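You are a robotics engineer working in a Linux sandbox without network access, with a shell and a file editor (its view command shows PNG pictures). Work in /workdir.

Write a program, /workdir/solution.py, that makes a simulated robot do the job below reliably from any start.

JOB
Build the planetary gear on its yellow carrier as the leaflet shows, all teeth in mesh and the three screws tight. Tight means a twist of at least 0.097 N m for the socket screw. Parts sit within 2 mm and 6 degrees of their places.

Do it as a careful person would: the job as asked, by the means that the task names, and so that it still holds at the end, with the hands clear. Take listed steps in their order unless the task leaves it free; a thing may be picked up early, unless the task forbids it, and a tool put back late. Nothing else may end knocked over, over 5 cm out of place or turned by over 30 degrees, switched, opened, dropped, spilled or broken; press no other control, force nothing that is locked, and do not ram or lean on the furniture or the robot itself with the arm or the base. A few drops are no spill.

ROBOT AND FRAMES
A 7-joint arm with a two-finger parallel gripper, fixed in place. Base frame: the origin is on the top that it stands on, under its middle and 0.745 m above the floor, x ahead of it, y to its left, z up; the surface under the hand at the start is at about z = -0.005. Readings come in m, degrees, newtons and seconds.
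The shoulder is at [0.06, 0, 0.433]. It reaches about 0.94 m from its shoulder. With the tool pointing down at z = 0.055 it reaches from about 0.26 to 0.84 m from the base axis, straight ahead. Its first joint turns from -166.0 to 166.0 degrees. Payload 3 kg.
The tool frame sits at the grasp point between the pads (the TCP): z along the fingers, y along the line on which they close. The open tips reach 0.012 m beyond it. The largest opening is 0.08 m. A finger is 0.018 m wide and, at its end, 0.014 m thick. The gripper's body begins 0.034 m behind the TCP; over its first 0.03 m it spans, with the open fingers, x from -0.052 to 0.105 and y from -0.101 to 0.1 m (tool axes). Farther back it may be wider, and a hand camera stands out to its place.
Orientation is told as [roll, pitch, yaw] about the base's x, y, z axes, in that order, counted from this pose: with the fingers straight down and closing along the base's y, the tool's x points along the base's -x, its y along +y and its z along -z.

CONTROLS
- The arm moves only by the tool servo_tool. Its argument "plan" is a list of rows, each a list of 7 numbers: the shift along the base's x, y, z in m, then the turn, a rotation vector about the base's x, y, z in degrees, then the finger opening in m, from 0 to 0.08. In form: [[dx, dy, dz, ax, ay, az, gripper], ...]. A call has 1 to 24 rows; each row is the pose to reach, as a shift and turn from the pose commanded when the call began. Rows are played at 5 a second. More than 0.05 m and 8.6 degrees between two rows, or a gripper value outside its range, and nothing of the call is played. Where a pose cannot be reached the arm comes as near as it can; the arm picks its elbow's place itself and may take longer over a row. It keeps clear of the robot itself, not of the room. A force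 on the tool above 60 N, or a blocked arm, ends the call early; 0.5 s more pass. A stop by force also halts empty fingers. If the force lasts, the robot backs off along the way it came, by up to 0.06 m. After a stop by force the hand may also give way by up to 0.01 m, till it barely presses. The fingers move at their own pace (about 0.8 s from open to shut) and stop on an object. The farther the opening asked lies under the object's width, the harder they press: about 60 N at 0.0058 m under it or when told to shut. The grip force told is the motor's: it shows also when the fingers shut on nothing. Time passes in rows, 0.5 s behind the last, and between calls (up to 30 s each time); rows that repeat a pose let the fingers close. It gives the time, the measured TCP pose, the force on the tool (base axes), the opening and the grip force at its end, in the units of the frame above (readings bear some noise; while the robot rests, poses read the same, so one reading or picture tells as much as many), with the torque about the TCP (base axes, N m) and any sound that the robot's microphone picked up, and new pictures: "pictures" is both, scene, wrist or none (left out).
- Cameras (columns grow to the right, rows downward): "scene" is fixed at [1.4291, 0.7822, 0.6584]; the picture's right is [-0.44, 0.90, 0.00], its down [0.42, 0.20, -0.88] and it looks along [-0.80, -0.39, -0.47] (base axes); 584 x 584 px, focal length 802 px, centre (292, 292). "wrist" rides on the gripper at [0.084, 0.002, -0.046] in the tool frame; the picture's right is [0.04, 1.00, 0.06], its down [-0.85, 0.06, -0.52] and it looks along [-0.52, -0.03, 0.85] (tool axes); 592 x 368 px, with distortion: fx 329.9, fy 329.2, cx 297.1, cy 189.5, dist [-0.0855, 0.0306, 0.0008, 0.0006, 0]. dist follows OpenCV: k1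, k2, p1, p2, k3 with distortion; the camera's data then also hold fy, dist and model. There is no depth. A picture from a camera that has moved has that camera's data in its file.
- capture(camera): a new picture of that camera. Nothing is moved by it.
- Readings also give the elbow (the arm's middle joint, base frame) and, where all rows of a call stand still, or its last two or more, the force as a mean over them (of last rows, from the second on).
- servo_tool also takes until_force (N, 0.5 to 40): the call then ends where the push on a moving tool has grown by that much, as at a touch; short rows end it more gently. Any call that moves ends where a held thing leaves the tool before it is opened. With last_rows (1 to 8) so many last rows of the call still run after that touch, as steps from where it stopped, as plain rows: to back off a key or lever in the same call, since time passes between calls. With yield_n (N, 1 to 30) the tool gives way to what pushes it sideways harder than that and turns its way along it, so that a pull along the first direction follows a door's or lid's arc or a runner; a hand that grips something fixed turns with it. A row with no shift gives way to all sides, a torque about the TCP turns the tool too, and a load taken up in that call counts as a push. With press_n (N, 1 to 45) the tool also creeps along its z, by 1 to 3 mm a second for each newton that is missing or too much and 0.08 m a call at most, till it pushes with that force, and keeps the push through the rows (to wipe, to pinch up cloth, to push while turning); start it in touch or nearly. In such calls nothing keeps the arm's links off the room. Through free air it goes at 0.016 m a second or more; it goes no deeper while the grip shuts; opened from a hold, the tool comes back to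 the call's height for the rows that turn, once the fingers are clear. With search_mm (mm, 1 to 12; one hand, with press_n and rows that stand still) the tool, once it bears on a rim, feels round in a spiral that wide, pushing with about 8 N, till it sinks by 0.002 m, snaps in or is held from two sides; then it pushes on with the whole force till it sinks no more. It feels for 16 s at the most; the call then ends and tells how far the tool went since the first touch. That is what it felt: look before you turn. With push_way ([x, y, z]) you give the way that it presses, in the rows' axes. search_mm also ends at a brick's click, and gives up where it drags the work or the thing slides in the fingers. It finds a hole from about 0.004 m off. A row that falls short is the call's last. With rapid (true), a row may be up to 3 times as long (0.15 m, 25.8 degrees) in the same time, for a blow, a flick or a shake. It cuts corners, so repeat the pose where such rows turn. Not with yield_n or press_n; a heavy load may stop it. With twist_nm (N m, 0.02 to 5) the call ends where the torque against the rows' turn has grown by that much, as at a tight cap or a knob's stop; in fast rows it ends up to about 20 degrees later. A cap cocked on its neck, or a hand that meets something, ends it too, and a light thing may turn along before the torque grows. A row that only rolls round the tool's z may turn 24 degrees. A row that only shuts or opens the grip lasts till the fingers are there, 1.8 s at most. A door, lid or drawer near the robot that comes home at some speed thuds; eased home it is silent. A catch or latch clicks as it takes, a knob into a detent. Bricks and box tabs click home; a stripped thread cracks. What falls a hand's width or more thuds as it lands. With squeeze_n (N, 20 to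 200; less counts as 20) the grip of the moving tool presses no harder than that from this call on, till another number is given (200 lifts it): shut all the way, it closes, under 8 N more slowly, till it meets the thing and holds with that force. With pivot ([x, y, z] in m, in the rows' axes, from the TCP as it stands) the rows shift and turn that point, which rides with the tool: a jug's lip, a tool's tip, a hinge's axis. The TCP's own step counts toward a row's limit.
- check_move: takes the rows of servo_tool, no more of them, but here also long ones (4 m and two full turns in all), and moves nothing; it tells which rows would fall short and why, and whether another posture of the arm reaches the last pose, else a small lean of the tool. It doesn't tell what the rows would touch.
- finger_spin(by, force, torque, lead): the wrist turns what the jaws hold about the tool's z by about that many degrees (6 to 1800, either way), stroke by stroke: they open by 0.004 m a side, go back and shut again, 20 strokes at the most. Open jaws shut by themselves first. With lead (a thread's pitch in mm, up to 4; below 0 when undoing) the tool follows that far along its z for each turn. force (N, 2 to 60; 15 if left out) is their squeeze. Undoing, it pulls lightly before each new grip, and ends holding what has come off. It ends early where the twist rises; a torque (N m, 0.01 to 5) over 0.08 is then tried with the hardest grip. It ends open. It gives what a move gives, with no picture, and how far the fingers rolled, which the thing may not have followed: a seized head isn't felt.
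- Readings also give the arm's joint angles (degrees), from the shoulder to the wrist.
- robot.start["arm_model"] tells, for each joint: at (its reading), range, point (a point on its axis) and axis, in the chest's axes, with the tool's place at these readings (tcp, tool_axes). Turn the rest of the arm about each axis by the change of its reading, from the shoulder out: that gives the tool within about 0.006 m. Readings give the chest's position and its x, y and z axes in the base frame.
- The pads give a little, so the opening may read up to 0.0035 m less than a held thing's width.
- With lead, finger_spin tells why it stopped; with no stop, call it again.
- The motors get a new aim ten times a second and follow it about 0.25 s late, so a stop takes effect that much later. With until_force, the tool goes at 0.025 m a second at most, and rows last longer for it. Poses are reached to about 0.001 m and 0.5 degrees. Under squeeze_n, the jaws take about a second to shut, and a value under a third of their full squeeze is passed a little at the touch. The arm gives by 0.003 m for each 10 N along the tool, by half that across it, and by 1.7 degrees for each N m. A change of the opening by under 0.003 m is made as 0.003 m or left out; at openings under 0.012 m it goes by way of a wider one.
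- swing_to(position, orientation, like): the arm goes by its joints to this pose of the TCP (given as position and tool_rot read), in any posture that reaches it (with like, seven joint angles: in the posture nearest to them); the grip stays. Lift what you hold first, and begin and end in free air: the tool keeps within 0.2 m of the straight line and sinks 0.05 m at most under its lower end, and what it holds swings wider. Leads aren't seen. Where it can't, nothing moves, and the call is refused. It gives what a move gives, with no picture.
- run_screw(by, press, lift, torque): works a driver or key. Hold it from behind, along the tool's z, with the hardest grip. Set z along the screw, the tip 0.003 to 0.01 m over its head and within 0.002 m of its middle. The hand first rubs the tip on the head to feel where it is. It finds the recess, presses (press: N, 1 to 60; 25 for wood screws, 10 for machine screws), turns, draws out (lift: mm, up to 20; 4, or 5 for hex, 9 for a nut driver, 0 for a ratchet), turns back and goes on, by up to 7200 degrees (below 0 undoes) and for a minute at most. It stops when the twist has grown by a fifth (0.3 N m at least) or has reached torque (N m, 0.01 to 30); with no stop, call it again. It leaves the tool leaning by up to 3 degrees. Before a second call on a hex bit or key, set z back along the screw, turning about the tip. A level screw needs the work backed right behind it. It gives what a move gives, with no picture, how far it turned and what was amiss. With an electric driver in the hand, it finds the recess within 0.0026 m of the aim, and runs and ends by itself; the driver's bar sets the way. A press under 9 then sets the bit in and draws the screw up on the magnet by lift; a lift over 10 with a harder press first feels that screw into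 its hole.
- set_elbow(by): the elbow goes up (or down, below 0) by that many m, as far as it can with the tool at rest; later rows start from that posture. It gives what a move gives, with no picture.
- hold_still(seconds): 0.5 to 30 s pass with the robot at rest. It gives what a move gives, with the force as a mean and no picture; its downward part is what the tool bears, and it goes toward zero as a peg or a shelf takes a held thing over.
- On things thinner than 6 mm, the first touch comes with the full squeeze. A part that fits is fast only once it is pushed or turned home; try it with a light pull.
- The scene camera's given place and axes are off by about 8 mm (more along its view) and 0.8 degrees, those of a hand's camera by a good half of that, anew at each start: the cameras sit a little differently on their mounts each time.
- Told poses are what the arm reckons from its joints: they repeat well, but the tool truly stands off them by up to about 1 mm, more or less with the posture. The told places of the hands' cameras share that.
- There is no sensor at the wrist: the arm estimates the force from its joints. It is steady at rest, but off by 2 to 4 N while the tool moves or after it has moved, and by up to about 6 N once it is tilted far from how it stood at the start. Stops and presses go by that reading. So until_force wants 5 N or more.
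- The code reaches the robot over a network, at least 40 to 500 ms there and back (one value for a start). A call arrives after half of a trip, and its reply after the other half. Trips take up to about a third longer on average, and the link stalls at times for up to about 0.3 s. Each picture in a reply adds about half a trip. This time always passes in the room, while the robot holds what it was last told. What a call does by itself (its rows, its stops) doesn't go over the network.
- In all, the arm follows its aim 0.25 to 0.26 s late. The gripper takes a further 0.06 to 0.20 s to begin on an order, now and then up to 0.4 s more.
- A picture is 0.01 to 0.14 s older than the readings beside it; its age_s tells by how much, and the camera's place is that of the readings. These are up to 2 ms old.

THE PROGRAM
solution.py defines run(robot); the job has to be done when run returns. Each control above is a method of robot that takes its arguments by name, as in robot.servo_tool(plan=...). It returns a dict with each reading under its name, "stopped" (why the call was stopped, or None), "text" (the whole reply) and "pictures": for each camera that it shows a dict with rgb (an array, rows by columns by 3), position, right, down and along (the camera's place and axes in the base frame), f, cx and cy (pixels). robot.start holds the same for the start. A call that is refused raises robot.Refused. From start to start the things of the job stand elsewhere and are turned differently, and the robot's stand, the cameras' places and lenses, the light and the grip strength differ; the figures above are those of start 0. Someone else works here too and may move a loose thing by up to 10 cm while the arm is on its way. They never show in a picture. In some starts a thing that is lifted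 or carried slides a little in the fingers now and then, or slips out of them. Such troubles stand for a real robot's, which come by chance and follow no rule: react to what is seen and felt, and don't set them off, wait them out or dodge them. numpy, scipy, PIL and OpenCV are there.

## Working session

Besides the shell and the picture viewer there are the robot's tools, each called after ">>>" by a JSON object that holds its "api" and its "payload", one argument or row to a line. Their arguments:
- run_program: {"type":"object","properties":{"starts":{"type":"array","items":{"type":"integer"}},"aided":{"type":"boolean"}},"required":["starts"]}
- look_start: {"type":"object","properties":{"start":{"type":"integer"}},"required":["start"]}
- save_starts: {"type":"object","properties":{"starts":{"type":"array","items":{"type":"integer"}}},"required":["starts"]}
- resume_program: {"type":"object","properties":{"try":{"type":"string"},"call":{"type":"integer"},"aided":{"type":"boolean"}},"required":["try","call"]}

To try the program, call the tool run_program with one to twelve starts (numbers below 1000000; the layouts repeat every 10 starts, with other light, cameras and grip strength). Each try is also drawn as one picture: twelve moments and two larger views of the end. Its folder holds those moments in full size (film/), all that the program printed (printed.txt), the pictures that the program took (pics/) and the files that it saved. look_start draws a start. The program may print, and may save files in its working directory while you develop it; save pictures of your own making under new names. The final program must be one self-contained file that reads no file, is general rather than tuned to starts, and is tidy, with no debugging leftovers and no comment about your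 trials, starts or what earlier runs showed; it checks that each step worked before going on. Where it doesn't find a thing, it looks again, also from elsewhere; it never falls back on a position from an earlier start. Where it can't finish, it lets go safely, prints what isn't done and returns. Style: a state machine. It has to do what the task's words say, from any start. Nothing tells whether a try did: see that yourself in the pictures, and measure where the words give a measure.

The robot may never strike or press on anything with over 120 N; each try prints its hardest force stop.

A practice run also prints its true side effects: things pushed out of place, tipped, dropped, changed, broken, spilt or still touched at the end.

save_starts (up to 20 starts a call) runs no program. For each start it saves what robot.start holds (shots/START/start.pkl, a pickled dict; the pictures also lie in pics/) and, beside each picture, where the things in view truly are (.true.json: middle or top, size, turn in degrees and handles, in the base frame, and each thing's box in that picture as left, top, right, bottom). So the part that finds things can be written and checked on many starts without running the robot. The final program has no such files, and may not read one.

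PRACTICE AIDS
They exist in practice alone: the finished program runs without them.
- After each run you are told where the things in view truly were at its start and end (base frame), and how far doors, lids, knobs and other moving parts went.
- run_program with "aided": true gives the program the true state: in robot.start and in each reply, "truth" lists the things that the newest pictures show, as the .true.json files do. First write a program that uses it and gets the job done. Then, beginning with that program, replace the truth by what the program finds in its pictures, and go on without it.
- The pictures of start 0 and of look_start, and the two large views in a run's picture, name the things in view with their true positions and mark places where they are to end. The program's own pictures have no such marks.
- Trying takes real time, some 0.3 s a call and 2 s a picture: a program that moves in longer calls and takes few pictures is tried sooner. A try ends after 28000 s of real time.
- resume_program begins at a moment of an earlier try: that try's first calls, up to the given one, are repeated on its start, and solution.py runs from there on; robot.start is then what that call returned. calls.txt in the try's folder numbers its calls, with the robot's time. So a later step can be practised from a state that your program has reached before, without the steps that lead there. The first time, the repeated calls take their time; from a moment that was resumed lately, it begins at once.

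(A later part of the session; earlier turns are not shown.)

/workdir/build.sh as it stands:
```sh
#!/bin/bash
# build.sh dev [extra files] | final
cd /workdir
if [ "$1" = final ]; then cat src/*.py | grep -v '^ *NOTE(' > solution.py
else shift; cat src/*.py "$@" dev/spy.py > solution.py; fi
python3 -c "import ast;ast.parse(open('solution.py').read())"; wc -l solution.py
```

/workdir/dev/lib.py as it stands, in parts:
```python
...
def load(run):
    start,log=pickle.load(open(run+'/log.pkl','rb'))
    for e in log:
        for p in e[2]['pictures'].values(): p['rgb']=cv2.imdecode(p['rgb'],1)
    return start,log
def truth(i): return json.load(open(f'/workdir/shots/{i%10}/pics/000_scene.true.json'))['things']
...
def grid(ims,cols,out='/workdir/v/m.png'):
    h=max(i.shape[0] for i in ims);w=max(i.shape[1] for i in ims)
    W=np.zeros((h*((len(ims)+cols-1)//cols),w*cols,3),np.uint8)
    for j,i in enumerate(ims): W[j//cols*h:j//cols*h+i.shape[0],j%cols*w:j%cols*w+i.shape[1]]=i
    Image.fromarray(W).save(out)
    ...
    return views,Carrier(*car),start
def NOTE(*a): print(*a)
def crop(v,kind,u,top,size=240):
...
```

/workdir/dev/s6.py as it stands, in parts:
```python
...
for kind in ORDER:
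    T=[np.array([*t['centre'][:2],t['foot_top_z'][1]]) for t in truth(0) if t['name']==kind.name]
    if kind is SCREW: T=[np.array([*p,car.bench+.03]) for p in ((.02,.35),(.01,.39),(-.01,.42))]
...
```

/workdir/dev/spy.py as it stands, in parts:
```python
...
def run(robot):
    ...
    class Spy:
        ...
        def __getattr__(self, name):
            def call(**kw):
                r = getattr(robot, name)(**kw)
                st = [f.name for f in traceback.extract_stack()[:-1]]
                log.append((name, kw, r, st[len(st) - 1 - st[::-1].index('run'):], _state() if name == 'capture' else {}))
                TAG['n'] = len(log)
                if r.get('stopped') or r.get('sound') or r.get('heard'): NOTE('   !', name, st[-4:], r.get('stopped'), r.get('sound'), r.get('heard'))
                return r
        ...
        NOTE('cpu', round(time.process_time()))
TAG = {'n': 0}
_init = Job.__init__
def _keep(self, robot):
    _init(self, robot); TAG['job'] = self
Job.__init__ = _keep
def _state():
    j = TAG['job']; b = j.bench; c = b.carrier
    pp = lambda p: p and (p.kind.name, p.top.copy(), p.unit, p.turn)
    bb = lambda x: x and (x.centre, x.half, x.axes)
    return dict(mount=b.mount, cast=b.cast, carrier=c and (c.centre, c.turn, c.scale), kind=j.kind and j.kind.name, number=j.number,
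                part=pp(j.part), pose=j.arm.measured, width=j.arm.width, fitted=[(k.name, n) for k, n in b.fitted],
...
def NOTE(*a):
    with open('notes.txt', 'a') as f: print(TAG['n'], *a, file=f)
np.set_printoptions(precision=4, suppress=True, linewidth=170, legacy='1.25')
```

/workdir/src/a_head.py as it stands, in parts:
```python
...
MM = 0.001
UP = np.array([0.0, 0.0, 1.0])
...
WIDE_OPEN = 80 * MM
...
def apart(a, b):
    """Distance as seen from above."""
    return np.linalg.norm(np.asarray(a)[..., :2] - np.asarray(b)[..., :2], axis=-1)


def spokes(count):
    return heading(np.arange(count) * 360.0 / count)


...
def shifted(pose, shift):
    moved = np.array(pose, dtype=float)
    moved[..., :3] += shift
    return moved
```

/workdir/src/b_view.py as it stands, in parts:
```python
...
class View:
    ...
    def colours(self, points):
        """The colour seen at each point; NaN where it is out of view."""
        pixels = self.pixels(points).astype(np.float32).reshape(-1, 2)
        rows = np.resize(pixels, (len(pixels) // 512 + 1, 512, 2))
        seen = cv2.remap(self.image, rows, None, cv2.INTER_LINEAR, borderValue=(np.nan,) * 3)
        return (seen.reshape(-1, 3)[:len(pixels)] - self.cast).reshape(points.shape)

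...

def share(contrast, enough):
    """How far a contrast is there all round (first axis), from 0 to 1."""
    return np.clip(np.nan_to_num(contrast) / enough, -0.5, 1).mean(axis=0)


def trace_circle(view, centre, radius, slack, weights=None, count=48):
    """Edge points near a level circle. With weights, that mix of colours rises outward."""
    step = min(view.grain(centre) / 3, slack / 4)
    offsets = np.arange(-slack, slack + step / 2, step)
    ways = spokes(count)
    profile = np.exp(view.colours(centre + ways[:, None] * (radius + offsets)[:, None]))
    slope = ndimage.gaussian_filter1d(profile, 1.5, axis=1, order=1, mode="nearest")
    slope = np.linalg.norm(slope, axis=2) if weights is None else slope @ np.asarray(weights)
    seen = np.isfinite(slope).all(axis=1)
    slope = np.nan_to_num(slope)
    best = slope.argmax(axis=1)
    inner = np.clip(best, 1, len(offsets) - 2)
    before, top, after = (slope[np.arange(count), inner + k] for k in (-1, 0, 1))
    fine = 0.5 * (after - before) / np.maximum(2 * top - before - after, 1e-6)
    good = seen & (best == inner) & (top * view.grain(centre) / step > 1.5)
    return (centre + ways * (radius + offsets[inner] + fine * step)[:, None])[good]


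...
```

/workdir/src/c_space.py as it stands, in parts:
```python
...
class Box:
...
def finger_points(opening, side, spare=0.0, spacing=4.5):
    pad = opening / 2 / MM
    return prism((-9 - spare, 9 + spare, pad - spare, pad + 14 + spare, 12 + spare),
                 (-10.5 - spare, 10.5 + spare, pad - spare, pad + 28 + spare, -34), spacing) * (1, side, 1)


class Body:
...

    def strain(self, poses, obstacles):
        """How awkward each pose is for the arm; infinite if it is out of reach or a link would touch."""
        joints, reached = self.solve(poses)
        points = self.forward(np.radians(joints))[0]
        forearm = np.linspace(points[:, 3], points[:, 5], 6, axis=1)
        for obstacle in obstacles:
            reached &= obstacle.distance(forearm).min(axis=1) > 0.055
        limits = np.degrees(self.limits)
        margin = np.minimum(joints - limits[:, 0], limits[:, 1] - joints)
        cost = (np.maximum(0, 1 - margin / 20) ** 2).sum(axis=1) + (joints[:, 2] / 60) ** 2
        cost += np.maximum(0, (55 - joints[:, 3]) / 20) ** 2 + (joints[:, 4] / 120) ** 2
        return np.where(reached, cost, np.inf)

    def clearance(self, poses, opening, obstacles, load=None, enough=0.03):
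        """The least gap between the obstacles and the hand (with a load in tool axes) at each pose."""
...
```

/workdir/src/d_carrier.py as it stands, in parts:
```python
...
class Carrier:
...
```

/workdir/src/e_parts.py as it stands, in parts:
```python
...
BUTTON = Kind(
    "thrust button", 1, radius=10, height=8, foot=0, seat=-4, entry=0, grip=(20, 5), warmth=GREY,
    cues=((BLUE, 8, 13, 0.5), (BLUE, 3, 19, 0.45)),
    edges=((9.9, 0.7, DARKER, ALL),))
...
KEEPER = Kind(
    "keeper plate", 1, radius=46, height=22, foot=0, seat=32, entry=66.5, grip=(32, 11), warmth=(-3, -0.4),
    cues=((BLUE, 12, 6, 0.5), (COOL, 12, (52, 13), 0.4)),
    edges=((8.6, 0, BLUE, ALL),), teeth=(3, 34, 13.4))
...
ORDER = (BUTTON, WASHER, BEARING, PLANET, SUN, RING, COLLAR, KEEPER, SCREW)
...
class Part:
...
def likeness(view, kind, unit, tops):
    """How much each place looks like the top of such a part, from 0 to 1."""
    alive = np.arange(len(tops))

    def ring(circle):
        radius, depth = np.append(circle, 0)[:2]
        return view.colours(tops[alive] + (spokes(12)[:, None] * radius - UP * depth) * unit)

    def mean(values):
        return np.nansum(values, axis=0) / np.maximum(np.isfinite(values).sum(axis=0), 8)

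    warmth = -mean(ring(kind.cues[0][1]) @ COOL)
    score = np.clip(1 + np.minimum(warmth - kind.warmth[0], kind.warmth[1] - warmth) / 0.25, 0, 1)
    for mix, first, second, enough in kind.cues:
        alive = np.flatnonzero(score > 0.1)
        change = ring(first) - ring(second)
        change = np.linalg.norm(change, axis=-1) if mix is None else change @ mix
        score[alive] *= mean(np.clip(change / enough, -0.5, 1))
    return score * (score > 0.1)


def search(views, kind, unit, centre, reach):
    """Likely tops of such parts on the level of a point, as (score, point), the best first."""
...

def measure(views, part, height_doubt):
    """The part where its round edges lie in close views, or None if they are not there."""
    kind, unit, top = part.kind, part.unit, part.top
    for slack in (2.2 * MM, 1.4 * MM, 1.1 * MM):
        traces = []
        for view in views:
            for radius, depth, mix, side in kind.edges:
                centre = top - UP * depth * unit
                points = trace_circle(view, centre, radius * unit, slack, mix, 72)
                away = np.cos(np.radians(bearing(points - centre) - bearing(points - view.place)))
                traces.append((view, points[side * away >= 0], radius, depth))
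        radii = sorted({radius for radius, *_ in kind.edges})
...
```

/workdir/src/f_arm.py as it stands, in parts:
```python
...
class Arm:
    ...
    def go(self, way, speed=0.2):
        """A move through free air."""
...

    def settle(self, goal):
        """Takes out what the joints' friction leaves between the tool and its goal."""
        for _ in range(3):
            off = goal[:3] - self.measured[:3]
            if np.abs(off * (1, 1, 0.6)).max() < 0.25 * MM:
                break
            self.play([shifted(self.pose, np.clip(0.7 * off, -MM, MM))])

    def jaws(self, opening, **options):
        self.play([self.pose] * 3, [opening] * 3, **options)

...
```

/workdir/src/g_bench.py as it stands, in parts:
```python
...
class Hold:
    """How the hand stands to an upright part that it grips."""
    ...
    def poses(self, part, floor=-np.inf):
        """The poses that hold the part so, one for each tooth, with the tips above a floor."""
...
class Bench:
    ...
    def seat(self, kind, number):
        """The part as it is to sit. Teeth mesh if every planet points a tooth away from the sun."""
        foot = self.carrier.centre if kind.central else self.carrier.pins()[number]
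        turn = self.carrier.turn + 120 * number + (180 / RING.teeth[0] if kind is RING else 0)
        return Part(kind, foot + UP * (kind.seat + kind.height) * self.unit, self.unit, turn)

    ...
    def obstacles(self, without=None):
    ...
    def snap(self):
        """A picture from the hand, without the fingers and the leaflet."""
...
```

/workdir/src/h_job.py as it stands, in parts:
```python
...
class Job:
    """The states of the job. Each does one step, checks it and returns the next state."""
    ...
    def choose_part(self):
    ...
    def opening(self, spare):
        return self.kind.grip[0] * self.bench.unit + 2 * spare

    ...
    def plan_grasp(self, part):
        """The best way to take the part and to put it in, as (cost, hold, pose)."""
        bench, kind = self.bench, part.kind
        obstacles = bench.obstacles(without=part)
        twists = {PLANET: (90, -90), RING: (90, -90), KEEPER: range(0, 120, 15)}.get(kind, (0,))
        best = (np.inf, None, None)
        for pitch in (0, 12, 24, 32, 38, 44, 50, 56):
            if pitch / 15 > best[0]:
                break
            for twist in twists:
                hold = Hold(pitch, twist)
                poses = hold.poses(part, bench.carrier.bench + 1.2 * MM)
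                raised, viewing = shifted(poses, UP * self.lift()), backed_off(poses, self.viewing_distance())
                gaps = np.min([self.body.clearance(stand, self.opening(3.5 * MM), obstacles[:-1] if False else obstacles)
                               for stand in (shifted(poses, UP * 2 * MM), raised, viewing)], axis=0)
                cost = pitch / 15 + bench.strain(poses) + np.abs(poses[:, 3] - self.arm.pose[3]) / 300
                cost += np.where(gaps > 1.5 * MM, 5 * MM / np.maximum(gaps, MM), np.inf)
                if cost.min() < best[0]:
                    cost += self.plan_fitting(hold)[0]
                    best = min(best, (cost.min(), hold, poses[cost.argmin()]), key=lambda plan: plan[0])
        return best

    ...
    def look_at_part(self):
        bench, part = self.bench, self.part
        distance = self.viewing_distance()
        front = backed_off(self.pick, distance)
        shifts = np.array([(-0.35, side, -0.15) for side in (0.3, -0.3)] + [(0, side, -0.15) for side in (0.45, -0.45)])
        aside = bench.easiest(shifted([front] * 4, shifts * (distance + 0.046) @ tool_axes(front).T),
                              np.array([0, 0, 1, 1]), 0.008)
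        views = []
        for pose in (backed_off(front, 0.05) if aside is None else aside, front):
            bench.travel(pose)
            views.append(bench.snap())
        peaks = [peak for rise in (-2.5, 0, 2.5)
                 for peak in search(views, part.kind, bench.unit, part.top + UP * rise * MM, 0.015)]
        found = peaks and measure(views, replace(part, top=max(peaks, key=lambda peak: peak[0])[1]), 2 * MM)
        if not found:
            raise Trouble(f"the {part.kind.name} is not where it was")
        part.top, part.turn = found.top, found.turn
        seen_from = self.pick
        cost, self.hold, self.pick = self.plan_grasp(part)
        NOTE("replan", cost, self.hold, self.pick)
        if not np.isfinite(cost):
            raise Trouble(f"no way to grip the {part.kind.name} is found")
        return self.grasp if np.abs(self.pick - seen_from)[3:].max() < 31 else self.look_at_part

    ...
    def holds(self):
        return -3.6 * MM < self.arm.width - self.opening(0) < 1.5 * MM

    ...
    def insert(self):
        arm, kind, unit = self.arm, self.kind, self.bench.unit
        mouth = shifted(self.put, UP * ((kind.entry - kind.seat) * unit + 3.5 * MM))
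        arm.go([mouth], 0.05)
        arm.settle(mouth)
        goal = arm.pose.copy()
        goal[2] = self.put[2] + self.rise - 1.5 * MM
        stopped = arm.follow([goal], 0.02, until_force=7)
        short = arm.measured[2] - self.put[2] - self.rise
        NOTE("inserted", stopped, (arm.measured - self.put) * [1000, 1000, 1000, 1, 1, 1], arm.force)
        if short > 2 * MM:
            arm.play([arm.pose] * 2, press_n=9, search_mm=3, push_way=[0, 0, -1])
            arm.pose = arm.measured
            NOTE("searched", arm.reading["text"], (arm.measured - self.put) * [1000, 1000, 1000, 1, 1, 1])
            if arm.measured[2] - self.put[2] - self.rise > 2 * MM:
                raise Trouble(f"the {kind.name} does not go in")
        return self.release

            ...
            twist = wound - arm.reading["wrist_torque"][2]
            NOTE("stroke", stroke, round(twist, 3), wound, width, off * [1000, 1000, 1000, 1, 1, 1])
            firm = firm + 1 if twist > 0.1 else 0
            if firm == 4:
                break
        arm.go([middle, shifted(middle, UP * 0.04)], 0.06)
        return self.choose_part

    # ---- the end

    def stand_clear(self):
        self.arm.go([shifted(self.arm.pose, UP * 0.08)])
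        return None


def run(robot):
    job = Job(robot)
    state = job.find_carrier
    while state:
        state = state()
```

```bash
cd /workdir && wc -l src/*; grep -v '^ \|stock' runs/007_start0/notes.txt | cut -c1-220; grep stock runs/007_start0/notes.txt | tail -19 | awk '{printf "%s %s, ", $3, $NF}'; cat > dev/calls.py <<'EOF'
from lib import *
start,log=load('runs/'+sys.argv[1]); a,b=int(sys.argv[2]),int(sys.argv[3])
for i,(n,kw,r,st,tag) in list(enumerate(log,1))[a-1:b]:
    if 'position' in r: print(i,st[-3:],{k:v for k,v in kw.items() if k!='plan'},len(kw.get('plan',[])),'t',r['time'],r['position'],r['tool_rot'],'F',r['contact_force'],'w',r['opening'],r['finger_force'],(r['stopped'] or '')[:50])
    else: print(i,n)
EOF
python3 dev/calls.py 007_start0 78 89; python3 -c "
import sys; sys.path.insert(0,'dev')
from lib import *
start,log=load('runs/007_start0'); print(log[-1][2].keys()); print(log[-3][2]['text'])"
```

```text
   80 src/a_head.py
  139 src/b_view.py
  172 src/c_space.py
  123 src/d_carrier.py
  188 src/e_parts.py
   60 src/e_tleaf.py
  101 src/f_arm.py
  162 src/g_bench.py
  294 src/h_job.py
 1319 total
45 calibrated [-0.001  -0.0027 -0.0024 -0.0054 -0.0017  0.0044] Carrier(centre=array([0.4359, 0.2557, 0.0156]), turn=50.81635529321481, scale=1.0516825617962227) [ 0.022   0.0154 -0.037 ]
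75 key Box(centre=array([ 0.0358,  0.2924, -0.0054]), half=(0.03441052055358887, 0.01383869743347168, 0.12), axes=array([[ 0.8944, -0.4472,  0.    ],
75 ===== thrust button 0
75 plan 3.8100389402671393 Hold(pitch=0, twist=0) [  0.5772   0.1982   0.0097 138.       0.       0.    ]
81 measure thrust button [0.5769 0.1963 0.0025] moved [-1.5299  0.6374 -0.5425] bias [0.127] support 0.89
81    turn 0.0 1.0
81 replan 3.9241229946923877 Hold(pitch=0, twist=0) [  0.5769   0.1963   0.0092 138.       0.       0.    ]
87 grasped 18.446630860614196 [-0.2763 -0.0947  0.0068  0.2     0.2    -0.1   ] [-0.55 -0.79 -0.91]
89    ! servo_tool ['grasp', 'go', 'follow', 'play'] stopped in row 3: the held thing left the tool; the commanded pose is now the measured one None None
89 Traceback (most recent call last):
<run_path>.Trouble: a move was stopped (stopped in row 3: the held thing left the tool; the commanded pose is now the measured one)

89 cpu 69
ring 0.97, keeper 0.98, planet 0.98, planet 0.96, planet 0.93, thrust 0.99, spacer 0.98, spacer 0.97, spacer 0.95, socket 0.89, socket 0.87, socket 0.85, thrust 0.95, thrust 0.94, thrust 0.88, needle 0.99, needle 0.98, needle 0.97, sun 0.68, 78 capture
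79 check_move
80 ['go', 'follow', 'play'] {} 3 t 135.9 [0.5771, 0.1981, 0.0766] [-0.2, 0.1, 138.3] F [0.9, 0.5, -0.7] w 0.0799 0.1 
81 capture
82 ['go', 'follow', 'play'] {} 4 t 138.2 [0.5775, 0.1964, 0.0201] [-0.1, 0.2, 138.3] F [1.1, -2.3, 0.4] w 0.0284 0.1 
83 ['grasp', 'follow', 'play'] {'until_force': 7} 3 t 139.5 [0.577, 0.1957, 0.0093] [-0.1, 0.2, 138.3] F [-0.1, -0.9, 0.4] w 0.0284 0.0 
84 ['grasp', 'settle', 'play'] {} 1 t 140.4 [0.5765, 0.1969, 0.0093] [-0.1, 0.2, 138.3] F [0.2, -1.1, 0.6] w 0.0284 0.0 
85 ['grasp', 'settle', 'play'] {} 1 t 141.2 [0.5769, 0.1957, 0.0093] [-0.1, 0.2, 138.3] F [-0.2, -0.6, -0.5] w 0.0284 0.1 
86 ['grasp', 'settle', 'play'] {} 1 t 142.1 [0.5768, 0.1958, 0.0092] [-0.1, 0.2, 138.3] F [-0.4, -0.7, -0.5] w 0.0284 0.0 
87 ['grasp', 'jaws', 'play'] {'squeeze_n': 40} 3 t 143.8 [0.5766, 0.1962, 0.0092] [-0.1, 0.2, 138.2] F [-0.6, -0.9, -0.9] w 0.0194 35.0 
88 ['go', 'follow', 'play'] {} 4 t 145.2 [0.5766, 0.1967, 0.0245] [-0.1, 0.2, 138.3] F [0.6, -1.5, -1.5] w 0.0194 34.7 
89 ['go', 'follow', 'play'] {} 3 t 146.4 [0.5768, 0.196, 0.0648] [-0.1, 0.1, 138.3] F [-0.7, -2.3, -1.8] w 0.0016 0.1 stopped in row 3: the held thing left the tool; th
dict_keys(['stopped', 'text', 'time', 'position', 'tool_rot', 'contact_force', 'wrist_torque', 'opening', 'finger_force', 'joint angles', 'elbow', "joints allow a turn about the tool's z of", 'chest position', 'chest axes', 'stopped in row 3', 'truth', 'pictures'])
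time: 143.8
position: [0.5766, 0.1962, 0.0092]
tool_rot: [-0.1, 0.2, 138.2]
contact_force: [-0.6, -0.9, -0.9]
mean force: [-0.55, -0.79, -0.91]
wrist_torque: [-0.08, -0.03, 0.17]
opening: 0.0194
finger_force: 35.0
joint angles: [28.5, 50.8, -5.4, 115.9, 17.1, 13.9, -129.8]
elbow: [0.324, 0.1351, 0.5692]
joints allow a turn about the tool's z of: [280.0, -130.0]
chest position: [0.0002, 0.0, 0.4329]
chest axes: [[1.0, 0.0, 0.0], [0.0, 1.0, 0.0], [0.0, 0.0, 1.0]]
```

```bash
cd /workdir && python3 - <<'EOF'
import re
s=open('src/h_job.py').read()
s=re.sub(r" *arm\.settle\(.*\)\n","",s)
s=s.replace('''    # ---- the end
''','''    def recover(self):
        arm, bench = self.arm, self.bench
        self.setbacks += 1
        if self.setbacks > 2 or bench.load is not None and self.holds():
            return None
        bench.load = None
        arm.jaws(min(arm.width + 6 * MM, WIDE_OPEN))
        arm.go([shifted(arm.pose, UP * 0.05)], 0.06)
        arm.opening = WIDE_OPEN
        return self.find_parts

    # ---- the end
''')
s=s.replace('''        state = state()
''','''        try:
            state = state()
        except Trouble as trouble:
            NOTE("TROUBLE", trouble)
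            state = job.recover
''')
open('src/h_job.py','w').write(s)
s=open('src/f_arm.py').read()
a=s.index("    def settle"); b=s.index("    def jaws")
open('src/f_arm.py','w').write(s[:a]+s[b:])
s=open('dev/spy.py').read()
s=s.replace("        raise\n","        print('CRASH')\n")
open('dev/spy.py','w').write(s)
EOF
./build.sh dev
```

```text
1367 solution.py
```

>>> {"api": "run_program", "payload": {
  "starts": [0,8],
  "aided": true
}}

```text
start 0: the program ran to its end; ended at 760 s after 532 calls; force stops 0; side effects: none; picture: runs/008_start0/film.png
truly, at the start (base frame, m): thrust washer middle [0.55, 0.44, 0.015], turned 29.0 degrees; thrust washer middle [0.555, 0.387, 0.015], turned -167.0 degrees; thrust washer middle [0.56, 0.333, 0.015], turned 165.0 degrees; needle bearing middle [0.615, 0.455, 0.014], turned 150.0 degrees; needle bearing middle [0.617, 0.409, 0.014], turned 81.0 degrees; needle bearing middle [0.624, 0.326, 0.014], turned -177.0 degrees; planet gear middle [0.661, 0.454, 0.014], turned -62.0 degrees; planet gear middle [0.68, 0.4, 0.014], turned -21.0 degrees; planet gear middle [0.667, 0.338, 0.014], turned 127.0 degrees; spacer collar middle [0.736, 0.46, 0.017], turned -174.0 degrees; spacer collar middle [0.742, 0.406, 0.017], turned -89.0 degrees; spacer collar middle [0.747, 0.353, 0.017], turned 156.0 degrees; thrust button middle [0.577, 0.196, -0.001], turned -170.0 degrees; sun gear middle [0.663, 0.203, 0.028], turned 165.0 degrees; ring gear middle [0.216, 0.34, 0.008], turned -161.0 degrees; keeper plate middle [0.226, 0.187, 0.007], turned -178.0 degrees
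truly, at the end (base frame, m): thrust washer middle [0.459, 0.284, 0.018], turned 14.0 degrees; planet gear middle [0.401, 0.262, 0.031], turned -93.0 degrees; planet gear middle [0.45, 0.223, 0.031], turned 27.0 degrees; planet gear middle [0.459, 0.284, 0.031], turned 123.0 degrees; spacer collar middle [0.736, 0.46, 0.017], turned -174.0 degrees; spacer collar middle [0.742, 0.406, 0.017], turned -89.0 degrees; spacer collar middle [0.747, 0.353, 0.017], turned 156.0 degrees; sun gear middle [0.663, 0.203, 0.028], turned 165.0 degrees; ring gear middle [0.216, 0.34, 0.008], turned -161.0 degrees; keeper plate middle [0.226, 0.187, 0.007], turned -178.0 degrees; socket screw middle [-0.01, 0.417, 0.015], turned -44.0 degrees; socket screw middle [0.002, 0.384, 0.015], turned -138.0 degrees; socket screw middle [0.015, 0.35, 0.015], turned 59.0 degrees; gear parts board middle [0.649, 0.397, 0.005], turned -174.0 degrees; planet carrier middle [0.436, 0.256, 0.025], turned -159.0 degrees; leaflet middle [0.445, -0.02, 0.121], turned 159.0 degrees

start 8: the program ran to its end; ended at 296 s after 157 calls; force stops 0; side effects: none; picture: runs/008_start8/film.png
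truly, at the start (base frame, m): thrust washer middle [0.485, -0.094, 0.01], turned 48.0 degrees; thrust washer middle [0.436, -0.063, 0.01], turned 45.0 degrees; thrust washer middle [0.386, -0.031, 0.01], turned 57.0 degrees; needle bearing middle [0.457, -0.158, 0.01], turned 86.0 degrees; needle bearing middle [0.395, -0.108, 0.01], turned 130.0 degrees; needle bearing middle [0.34, -0.073, 0.01], turned -56.0 degrees; planet gear middle [0.422, -0.192, 0.01], turned -141.0 degrees; planet gear middle [0.371, -0.152, 0.01], turned -101.0 degrees; planet gear middle [0.329, -0.119, 0.01], turned 103.0 degrees; spacer collar middle [0.392, -0.241, 0.012], turned 58.0 degrees; spacer collar middle [0.342, -0.209, 0.012], turned -15.0 degrees; spacer collar middle [0.292, -0.178, 0.012], turned 58.0 degrees; thrust button middle [0.293, 0.041, -0.004], turned 55.0 degrees; sun gear middle [0.248, 0.112, 0.022], turned 17.0 degrees; ring gear middle [0.638, 0.198, 0.003], turned 49.0 degrees; keeper plate middle [0.414, 0.253, 0.002], turned 52.0 degrees
truly, at the end (base frame, m): thrust washer middle [0.485, -0.094, 0.01], turned 48.0 degrees; thrust washer middle [0.436, -0.063, 0.01], turned 45.0 degrees; thrust washer middle [0.386, -0.031, 0.01], turned 57.0 degrees; needle bearing middle [0.457, -0.158, 0.01], turned 86.0 degrees; needle bearing middle [0.395, -0.108, 0.01], turned 130.0 degrees; needle bearing middle [0.34, -0.073, 0.01], turned -56.0 degrees; planet gear middle [0.422, -0.192, 0.01], turned -141.0 degrees; planet gear middle [0.371, -0.152, 0.01], turned -101.0 degrees; planet gear middle [0.329, -0.119, 0.01], turned 103.0 degrees; spacer collar middle [0.392, -0.241, 0.012], turned 58.0 degrees; spacer collar middle [0.342, -0.209, 0.012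], turned -15.0 degrees; spacer collar middle [0.292, -0.178, 0.012], turned 58.0 degrees; thrust button middle [0.293, 0.041, -0.004], turned 55.0 degrees; sun gear middle [0.248, 0.112, 0.022], turned 17.0 degrees; ring gear middle [0.638, 0.198, 0.003], turned 49.0 degrees; keeper plate middle [0.414, 0.253, 0.002], turned 52.0 degrees
```

```bash
cd /workdir; grep -v '^ \|stock\|plan \|key Box\| turn 0.0\|fitting' runs/008_start0/notes.txt | cut -c1-170 | sed 's/  */ /g' | tail -62; echo; grep -v '^ \|stock\|key Box\| turn 0.0' runs/008_start8/notes.txt | cut -c1-200
```

```text
260 carrier 0.115 0 (array([-0.0847, -0.1712, 0.2188]), -0.03805725958950035)
260 ===== needle bearing 2
266 measure needle bearing [0.614 0.455 0.0257] moved [ 0.714 0.3151 -1.3591] bias [-0.0625] support 0.92
269 grasped 16.873158023381876 [ 0.0929 -0.3681 -0.637 0. 0. -0.1 ] [-0.32 0.41 1.59]
274 carrier 0.115 0 (array([0.1659, 0.0659, 0.0478]), 0.009267039040551595)
278 ! servo_tool ['run', 'insert', 'follow', 'play'] stopped in row 3: the force on the tool changed by as much as was asked; the commanded pose now lies on the row's 
278 inserted stopped in row 3: the force on the tool changed by as much as was asked; the commanded pose now lies on the row's line, as far along as the tool got [ 0.1505
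279 ! servo_tool ['run', 'run', 'insert', 'play'] stopped in row 2: it sank and bears again, or is held from two sides; the commanded pose is now the measured one None
279 searched time: 393.5
position: [0.448, 0.2221, 0.0414]
tool_rot: [-0.2, -0.2, 2.5]
contact_force: [0.5, -0.4, 1.3]
mean force: [-1.35, -1.1, 3.89]
wrist_torque: [-0.28, 0.22, 0.23]
opening: 0.0178
finger_force: 35.7
joint angles: [21.6, 39.0, 2.6, 137.7, -29.7, 3.8, 50.8]
elbow: [0.3032, 0.0999, 0.627]
joints allow a turn about the tool's z of: [140.0, -290.0]
the tool went since the first touch: [-0.0005, 0.0, -0.0327]
chest position: [0.0002, 0.0, 0.4329]
chest axes: [[1.0, 0.0, 0.0], [0.0, 1.0, 0.0], [0.0, 0.0, 1.0]]
stopped in row 2: it sank and bears again, or is held from two sides; the commanded pose is now the measured one [-0.9495 -0.0196 1.8226 -0.1492 -0.2 -0.1 ]
284 carrier 0.115 0 (array([ 0.0634, -0.3369, 0.0835]), 0.020420860587584855)
284 ===== planet gear 0
290 measure planet gear [0.6665 0.338 0.0253] moved [ 0.6862 -0.3664 0.7625] bias [-0.0573] support 0.32
290 TROUBLE the planet gear is not where it was
328 ===== planet gear 0
334 measure planet gear [0.6669 0.3407 0.0204] moved [ 1.9173 1.2054 -1.6127] bias [0.3588] support 0.5
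334 turn 7.301940238898617 0.6810587246460121
337 grasped 41.70892994543834 [-0.3163 0.2371 -0.6384 0.0981 0.1 0.1 ] [ 1.51 -1.63 1.43]
342 carrier 0.115 0 (array([-0.171 , 0.1852, 0.0286]), -0.008999843253583606)
346 inserted None [ 0.1857 1.4015 -1.231 -0.168 -0.4 -0.1 ] [ 1.8 2.6 -0.5]
351 carrier 0.115 0 (array([-0.1147, 0.1023, -0.1167]), -0.0060969975979787705)
351 ===== planet gear 1
357 measure planet gear [0.6606 0.4543 0.0243] moved [-0.6443 -1.3825 2.2392] bias [0.0329] support 0.97
357 turn 10.216017374709459 0.7270375863361663
360 grasped 41.42455087762854 [-0.2047 0.575 -0.0902 -0.116 -0.2 0.4 ] [-1.55 -0.2 1.78]
365 carrier 0.115 0 (array([ 0.2708, -0.0549, -0.017 ]), 0.0021428854078990867)
369 ! servo_tool ['run', 'insert', 'follow', 'play'] stopped in row 11: the force on the tool changed by as much as was asked; the commanded pose now lies on the row's
369 inserted stopped in row 11: the force on the tool changed by as much as was asked; the commanded pose now lies on the row's line, as far along as the tool got [ 0.132
374 carrier 0.115 0 (array([-0.1893, -0.0775, -0.0463]), 0.02528229968890372)
374 ===== planet gear 2
380 measure planet gear [0.6795 0.3999 0.0245] moved [-0.5277 0.4321 2.4296] bias [-0.0316] support 0.32
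380 TROUBLE the planet gear is not where it was
415 ===== planet gear 2
421 measure planet gear [0.6791 0.3994 0.0259] moved [-0.7268 -0.2164 1.3101] bias [-0.1342] support 0.89
421 turn 2.5697191853726093 0.7200298742534379
424 grasped 41.42455087762854 [ 0.132 0.1037 -0.2612 -0.0697 -0.3 0.1 ] [-0.83 -0.74 -0.35]
429 carrier 0.115 0 (array([-0.0174, 0.3745, 0.3687]), -0.030337626724460165)
433 ! servo_tool ['run', 'insert', 'follow', 'play'] stopped in row 11: the force on the tool changed by as much as was asked; the commanded pose now lies on the row's
433 inserted stopped in row 11: the force on the tool changed by as much as was asked; the commanded pose now lies on the row's line, as far along as the tool got [ 0.606
438 carrier 0.115 0 (array([ 0.0871, -0.3399, 0.1444]), 0.02972919838247634)
438 ===== sun gear 0
444 TROUBLE the sun gear is not where it was
482 ===== sun gear 0
488 measure sun gear [0.6633 0.2047 0.0575] moved [ 0.913 0.0123 -0.3563] bias [0.1148] support 0.1
488 TROUBLE the sun gear is not where it was
526 ===== sun gear 0
532 measure sun gear [0.6604 0.2 0.0649] moved [-0.7267 -3.39 4.5579] bias [-0.2979] support 0.15
532 TROUBLE the sun gear is not where it was
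532 cpu 216

45 calibrated [-0.0023 -0.0002  0.0036  0.0022 -0.0027  0.0006] Carrier(centre=array([0.4742, 0.0997, 0.0109]), turn=20.322050471807646, scale=0.9618551554879963) [ 0.0718 -0.0147 -0.0554]
69 ===== thrust button 0
69 plan inf None None
69 TROUBLE no way to grip a thrust button is found
113 ===== thrust button 0
113 plan inf None None
113 TROUBLE no way to grip a thrust button is found
157 ===== thrust button 0
157 plan inf None None
157 TROUBLE no way to grip a thrust button is found
157 cpu 150
```

View /workdir/runs/008_start0/film.png

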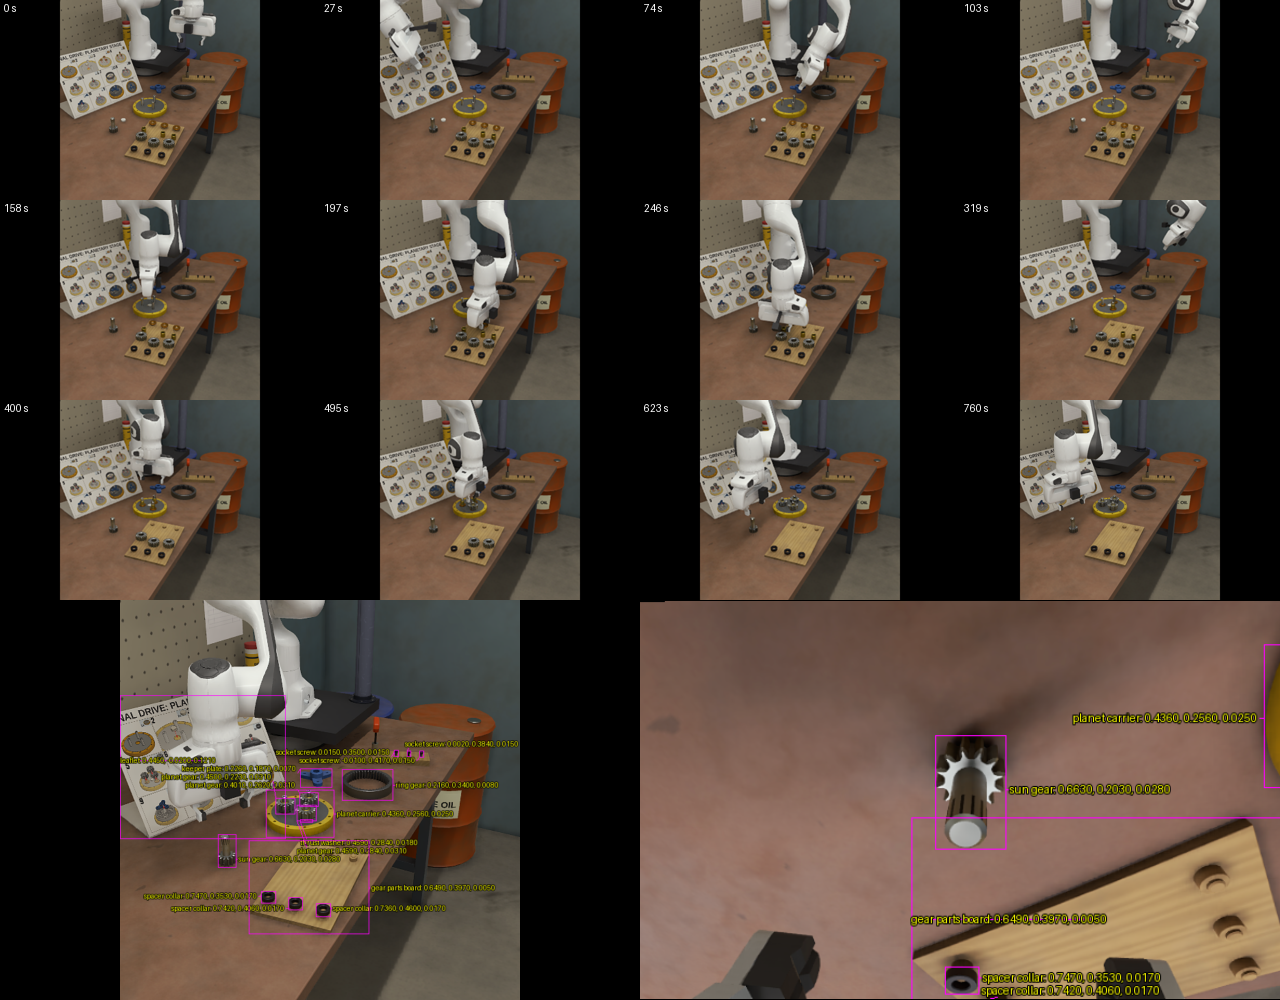

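```bash
cd /workdir && python3 - <<'EOF'
s=open('src/e_parts.py').read()
s=s.replace('''def measure(views, part, height_doubt):
    """The part where its round edges lie in close views, or None if they are not there."""
    kind, unit, top = part.kind, part.unit, part.top
    for slack in (2.2 * MM, 1.4 * MM, 1.1 * MM):''','''def sharpest_top(views, part, reach, height_doubt):
    """The place near the part's at which its round edges have the most contrast."""
    ticks = np.arange(-reach, reach + 0.1 * MM, 0.5 * MM)
    shifts = np.stack(np.meshgrid(ticks, ticks, np.linspace(-2, 2, 11) * height_doubt), axis=-1).reshape(-1, 3)
    score = -0.01 * np.abs(shifts[:, 2] / height_doubt)
    for view in views:
        for radius, depth, mix, side in part.kind.edges:
            ways = spokes(32)[side * spokes(32) @ (part.top - view.place) >= 0, None]
            rim = part.top + shifts + (ways * radius - UP * depth) * part.unit
            change = view.colours(rim + ways * 0.7 * MM) - view.colours(rim - ways * 0.7 * MM)
            score = score + np.tanh((np.linalg.norm(change, axis=-1) if mix is None else change @ mix) / 0.5).mean(axis=0)
    return part.top + shifts[np.nan_to_num(score).argmax()]


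def measure(views, part, reach, height_doubt):
    """The part where its round edges lie in close views, or None if they are not there."""
    kind, unit, top = part.kind, part.unit, sharpest_top(views, part, reach, height_doubt)
    for slack in (1.5 * MM, 1.1 * MM):''')
s=s.replace('''            change = view.colours(rim + ways * 0.7 * MM) - view.colours(rim - ways * 0.7 * MM)
            score = score + np.tanh((np.linalg.norm(change, axis=-1) if mix is None else change @ mix) / 0.5).mean(axis=0)
    return part.top + shifts[np.nan_to_num(score).argmax()]''','''            change = mixed(view.colours(rim + ways * 0.7 * MM) - view.colours(rim - ways * 0.7 * MM), mix)
            score = score + np.tanh(np.nan_to_num(change) / 0.5).mean(axis=0)
    return part.top + shifts[score.argmax()]''')
s=s.replace('''        change = ring(first) - ring(second)
        change = np.linalg.norm(change, axis=-1) if mix is None else change @ mix
        score[alive] *= mean(np.clip(change / enough, -0.5, 1))''','''        score[alive] *= mean(np.clip(mixed(ring(first) - ring(second), mix) / enough, -0.5, 1))''')
open('src/e_parts.py','w').write(s)
s=open('src/b_view.py').read()
s=s.replace('''def share(''','''def mixed(change, mix):
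    """A change of colour along a mix of red, green and blue; with no mix, its size."""
    return np.linalg.norm(change, axis=-1) if mix is None else change @ mix


def share(''').replace("slack, weights=None, count=48):","slack, mix, count):").replace("With weights, that mix of colours rises outward.","A mix of colours rises outward there.").replace("np.linalg.norm(slope, axis=2) if weights is None else slope @ np.asarray(weights)","mixed(slope, mix)")
open('src/b_view.py','w').write(s)
s=open('src/c_space.py').read()
s=s.replace("(-10.5 - spare, 10.5 + spare,","(-9.3 - spare, 9.3 + spare,")
open('src/c_space.py','w').write(s)
s=open('src/h_job.py').read()
s=s.replace('''        peaks = [peak for rise in (-2.5, 0, 2.5)
                 for peak in search(views, part.kind, bench.unit, part.top + UP * rise * MM, 0.015)]
        found = peaks and measure(views, replace(part, top=max(peaks, key=lambda peak: peak[0])[1]), 2 * MM)
''','''        found = measure(views, part, 7 * MM, 2 * MM)
''')
s=s.replace('NOTE("inserted", stopped,','NOTE("inserted", bool(stopped),').replace('NOTE("searched", arm.reading["text"],','NOTE("searched", (arm.reading["stopped"] or "")[18:50],').replace("obstacles[:-1] if False else obstacles","obstacles")
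open('src/h_job.py','w').write(s)
s=open('dev/spy.py').read()
s=s.replace("if r.get('stopped') or r.get('sound') or r.get('heard'): NOTE('   !', name, st[-4:], r.get('stopped'), r.get('sound'), r.get('heard'))",
"""extra = {k: v for k, v in r.items() if k not in KNOWN and not k.startswith('stopped')}
                if extra or r.get('stopped') and 'as was asked' not in r['stopped']: NOTE('!', st[-3], (r.get('stopped') or '')[:70], extra)""")
s=s.replace("TAG = {'n': 0}","""TAG = {'n': 0}
KNOWN = ['text', 'time', 'position', 'tool_rot', 'contact_force', 'wrist_torque', 'opening', 'finger_force', 'joint angles', 'elbow', "joints allow a turn about the tool's z of", 'chest position', 'chest axes', 'truth', 'pictures', 'mean force']
def restore(job, s):
    b = job.bench; K = {k.name: k for k in ORDER}
    mk = lambda p: Part(K[p[0]], np.array(p[1]), *p[2:])
    b.mount, b.cast, b.carrier = s['mount'], s['cast'], Carrier(*s['carrier'])
    b.leaflet, b.key = s['leaflet'] and Box(*s['leaflet']), s['key'] and Box(*s['key'])
    b.fitted = [(K[k], n) for k, n in s['fitted']]; b.loose = [mk(p) for p in s['loose']]
    job.kind, job.number, job.pick, job.tight = K.get(s['kind']), s['number'], s['pick'], s['tight']
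    job.part = s['part'] and next((p for p in b.loose if apart(p.top, s['part'][1]) < 1e-6), mk(s['part']))""")
s=s.replace("    with open('notes.txt', 'a') as f: print(TAG['n'], *a, file=f)","""    import re
    text = re.sub(r'\\s+', ' ', ' '.join(map(str, a)))
    text = re.sub(r'-?\\d+\\.\\d{3,}(e-?\\d+)?', lambda m: '%.4g' % round(float(m[0]), 4), text)
    with open('notes.txt', 'a') as f: print(TAG['n'], text, file=f)""")
open('dev/spy.py','w').write(s)
s=open('dev/lib.py').read()
s=s.replace("def NOTE(*a): print(*a)","""exec(open('/workdir/dev/spy.py').read(),_ns)
def NOTE(*a): print(*a)
def job_at(start,log,i):
    # i: index (1-based) of a capture call
    last=next(e[2] for e in log[:i][::-1] if 'position' in e[2])
    class R:
        Refused=Exception
        def capture(self,camera): return log[i-1][2]
    R.start=start
    j=Job(R()); s=log[i-1][4]; restore(j,s); j.arm.reading=last; j.arm.pose=s['pose']
    return j
def caps(log,name): return [i for i,e in enumerate(log,1) if e[0]=='capture' and name in e[3]]
def view_at(start,log,i): return job_at(start,log,i).bench.snap()""")
open('dev/lib.py','w').write(s)
EOF
cat > dev/m1.py <<'EOF'
from lib import *
start,log=load('runs/'+sys.argv[1]); c=caps(log,'look_at_part')
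for a,b in zip(c[::2],c[1::2]):
    j=job_at(start,log,b); print(b,end=' ')
    measure([view_at(start,log,a),view_at(start,log,b)],j.part,7*MM,2*MM)
EOF
python3 dev/m1.py 008_start0 | grep -v 'turn 0.0'; grep 'inserted\|TROUBLE\|grasped' runs/008_start0/notes.txt | sed 's/stopped in.*got/T/; s/  */ /g' | cut -c1-100 | head -16
cat > dev/m2.py <<'EOF'
from lib import *
import time
start,log=load('runs/008_start8'); j=job_at(start,log,157); t=time.time()
j.choose_part(); print(time.time()-t)
EOF
python3 dev/m2.py
```

```text
81 measure thrust button [0.5766 0.1962 0.0023] moved [-0.6233 -0.8805 -0.5887] bias [0.1673] support 0.86
104 measure thrust washer [0.5492 0.4398 0.015 ] moved [-1.8445 -0.9933 -1.6927] bias [-0.5174  0.5704] support 0.72
127 measure thrust washer [0.5545 0.3867 0.0164] moved [-1.527  -0.3657 -0.2572] bias [-0.469   0.4043] support 0.67
150 measure thrust washer [0.5597 0.3331 0.0158] moved [-1.3134 -1.4887 -0.8598] bias [-0.491   0.5254] support 0.74
173 measure needle bearing [0.6246 0.326  0.024 ] moved [-0.1766  0.163  -0.5754] bias [-0.3128] support 0.76
196 measure needle bearing [0.6177 0.4095 0.0244] moved [ 0.4584 -0.0855 -0.1282] bias [-0.4283] support 0.26
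243 measure needle bearing [0.6168 0.4087 0.0239] moved [-0.261  -0.9185 -0.6147] bias [-0.401] support 0.81
266 measure needle bearing [0.614  0.455  0.0257] moved [-0.532   0.315   1.1355] bias [-0.0621] support 0.9
290 measure planet gear [0.6659 0.3382 0.0254] moved [-1.1853 -0.229   0.81  ] bias [-0.0869] support 0.32
334 measure planet gear [0.6668 0.3401 0.0214] moved [-0.7231  0.6002 -3.1921] bias [0.2752] support 0.47
   turn 7.422029720757836 0.7093603366746729
357 measure planet gear [0.6606 0.4543 0.0243] moved [-0.6446 -0.1359 -0.2515] bias [0.032] support 0.97
   turn 10.215168033289201 0.7269532114061963
380 measure planet gear [0.6795 0.3999 0.0245] moved [-0.5444 -0.8356 -0.0367] bias [-0.0365] support 0.33
421 measure planet gear [0.6791 0.3994 0.0259] moved [-0.7269 -1.4652  1.3068] bias [-0.134] support 0.89
   turn 2.5702942405005467 0.7200567670217676
444 measure sun gear [0.6624 0.202  0.0576] moved [ 1.3195 -3.8618 -2.7755] bias [0.8039] support 0.5
488 measure sun gear [0.6602 0.1999 0.0652] moved [-0.9064 -6.047   4.8132] bias [-0.2979] support 0.22
532 measure sun gear [0.6604 0.2001 0.0648] moved [-3.1869 -5.8288  4.4586] bias [-0.2915] support 0.15
84 grasped 18.38984638503418 [-0.0486 -0.0032 0.4594 0.1 0. -0.2 ] [ 0. -0.31 -1.33]
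93 inserted None [ 0.2594 -0.1729 1.4402 0.0593 -0.1 0.1 ] [ 1.3 -0.8 1.3]
107 grasped 28.62749282618723 [-0.0708 -0.0452 0.0674 0.2 -0.1 0. ] [ 0.01 -0.83 1.27]
116 inserted T [ 0.1083 0.3545 1.3048 0.2779 0. -0.1 ] [ 0.7 -2.1 0.8]
130 grasped 28.62749282618723 [ 0.4101 -0.5288 -0.4476 0. -0.1 0. ] [0.91 0.6 0.8 ]
139 inserted T [ 0.1896 -1.0792 1.8197 0.0985 0. -0.1 ] [ 0.5 -0.6 1.1]
153 grasped 28.62749282618723 [ 0.1996 -0.5026 -0.2499 0.1 -0.1 -0.1 ] [0.12 0.28 0.58]
162 inserted T [ 0.5667 -0.257 1.722 -0.0368 0.1 0.1 ] [ 0.2 -1.2 1.1]
176 grasped 17.157537091191685 [-0.1851 -0.0003 0.0972 -0.2 -0.1 0.2 ] [-0.8 -1.89 -1.61]
185 inserted None [ 0.459 -0.1548 -0.2117 0.1006 -0.1 0. ] [-0.5 -0.8 5.3]
196 TROUBLE the needle bearing is not where it was
246 grasped 17.44191615900149 [ 0.7179 -0.1385 -0.0793 -0.1 0.1 0.1 ] [0.38 0.15 2.35]
255 inserted T [-0.5333 -0.1508 -0.2352 0.0874 -0.1 0.1 ] [-0.8 -2. 1.6]
269 grasped 16.873158023381876 [ 0.0929 -0.3681 -0.637 0. 0. -0.1 ] [-0.32 0.41 1.59]
278 inserted T [ 0.1505 -0.3196 35.0226 -0.1492 -0.1 -0.1 ] [-0.6 -1.3 1.9]
290 TROUBLE the planet gear is not where it was
===== thrust button 0
plan inf None NoneTraceback (most recent call last):
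  File "/workdir/dev/m2.py", line 4, in <module>
    j.choose_part(); print(time.time()-t)
    ~~~~~~~~~~~~~^^
  File "/workdir/src/h_job.py", line 98, in choose_part
    raise Trouble(f"no way to grip a {self.kind.name} is found")
lib.Trouble: no way to grip a thrust button is found
```

```bash
cd /workdir && cat > dev/m3.py <<'EOF'
from lib import *
start,log=load('runs/'+sys.argv[1]); c=caps(log,'look_at_part'); ims=[]
for b in map(int,sys.argv[2:]):
    a=c[c.index(b)-1]; j=job_at(start,log,b); p=j.part
    t=min(log[b-1][2].get('truth') or truth(int(sys.argv[1].split('start')[1])),key=lambda t:apart(t['centre'],p.top)+(t['name']!=p.kind.name))
    top=np.array([*t['centre'][:2],t['foot_top_z'][1]]) if t['name']==p.kind.name and p.kind is not KEEPER else p.top
    ims+=[crop(view_at(start,log,i),p.kind,p.unit,top,230) for i in (a,b)]
grid(ims,6)
EOF
python3 dev/m3.py 008_start0 104 196 290 380 444 532
```

```text
(no output)
```

View /workdir/v/m.png

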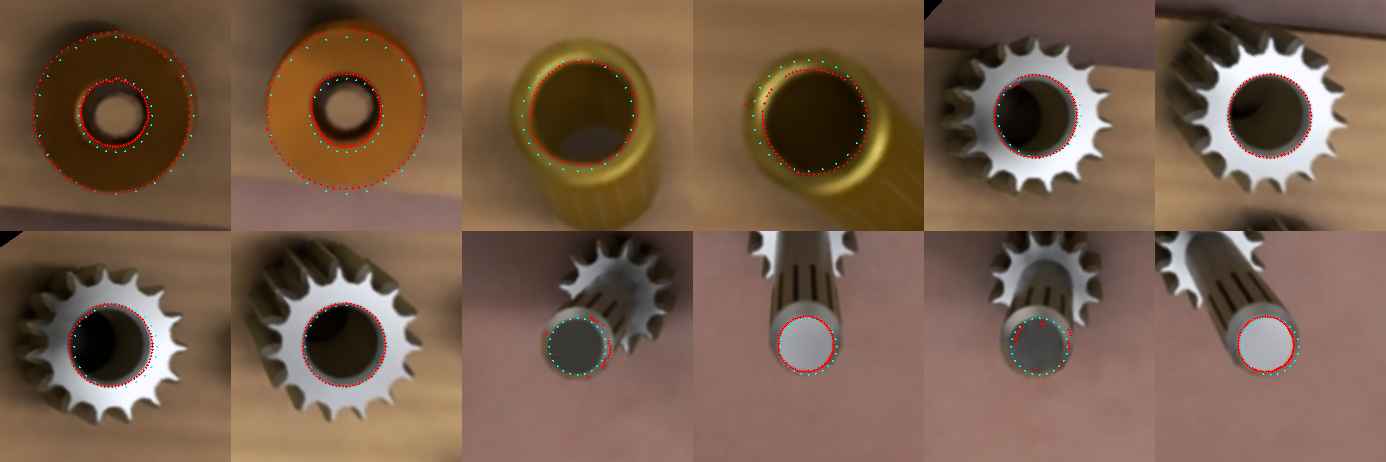

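```bash
cd /workdir && cat > dev/m2.py <<'EOF'
from lib import *
import time
start,log=load('runs/008_start8'); j=job_at(start,log,157); t=time.time()
b=j.bench; p=[p for p in b.loose if p.kind is BUTTON][0]; print(p.top,b.key,b.leaflet)
ps=Hold(0,0).poses(b.seat(BUTTON,0))
for r in (2,7): print((j.body.clearance(shifted(ps,UP*r*MM),j.opening(2*MM),b.obstacles())/MM).round(1)[10:20])
print((j.body.clearance(Hold(0,0).poses(p),j.opening(3*MM),b.obstacles(p))/MM).round(1)[::4])
EOF
python3 dev/m2.py
```

```text
[ 0.2929  0.0397 -0.0006] Box(centre=array([ 0.6162,  0.472 , -0.0083]), half=(0.030832813262939452, 0.011155416965484619, 0.12), axes=array([[ 0.4472, -0.8944,  0.    ],
       [ 0.8944,  0.4472,  0.    ],
       [ 0.    ,  0.    ,  1.    ]])) Box(centre=array([0.2505, 0.4203, 0.0918]), half=array([0.2125, 0.1604, 0.077 ]), axes=array([[ 0.5875, -0.3985, -0.7043],
       [ 0.8092,  0.2893,  0.5113],
       [ 0.    ,  0.8704, -0.4924]]))
[ 1.  -1.5 -4.7 -4.5 -4.1 -3.9 -4.1 -4.5 -4.7 -1.5]
[ 1.4 -1.5 -4.7 -4.5 -4.1 -3.8 -4.1 -4.5 -4.7 -1.5]
[ 2.9 -8.7 -6.1  2.9  2.9  2.9  2.9  2.9 -1.9 -8.4  2.9  2.9 -5.  -5.6  2.9]
```

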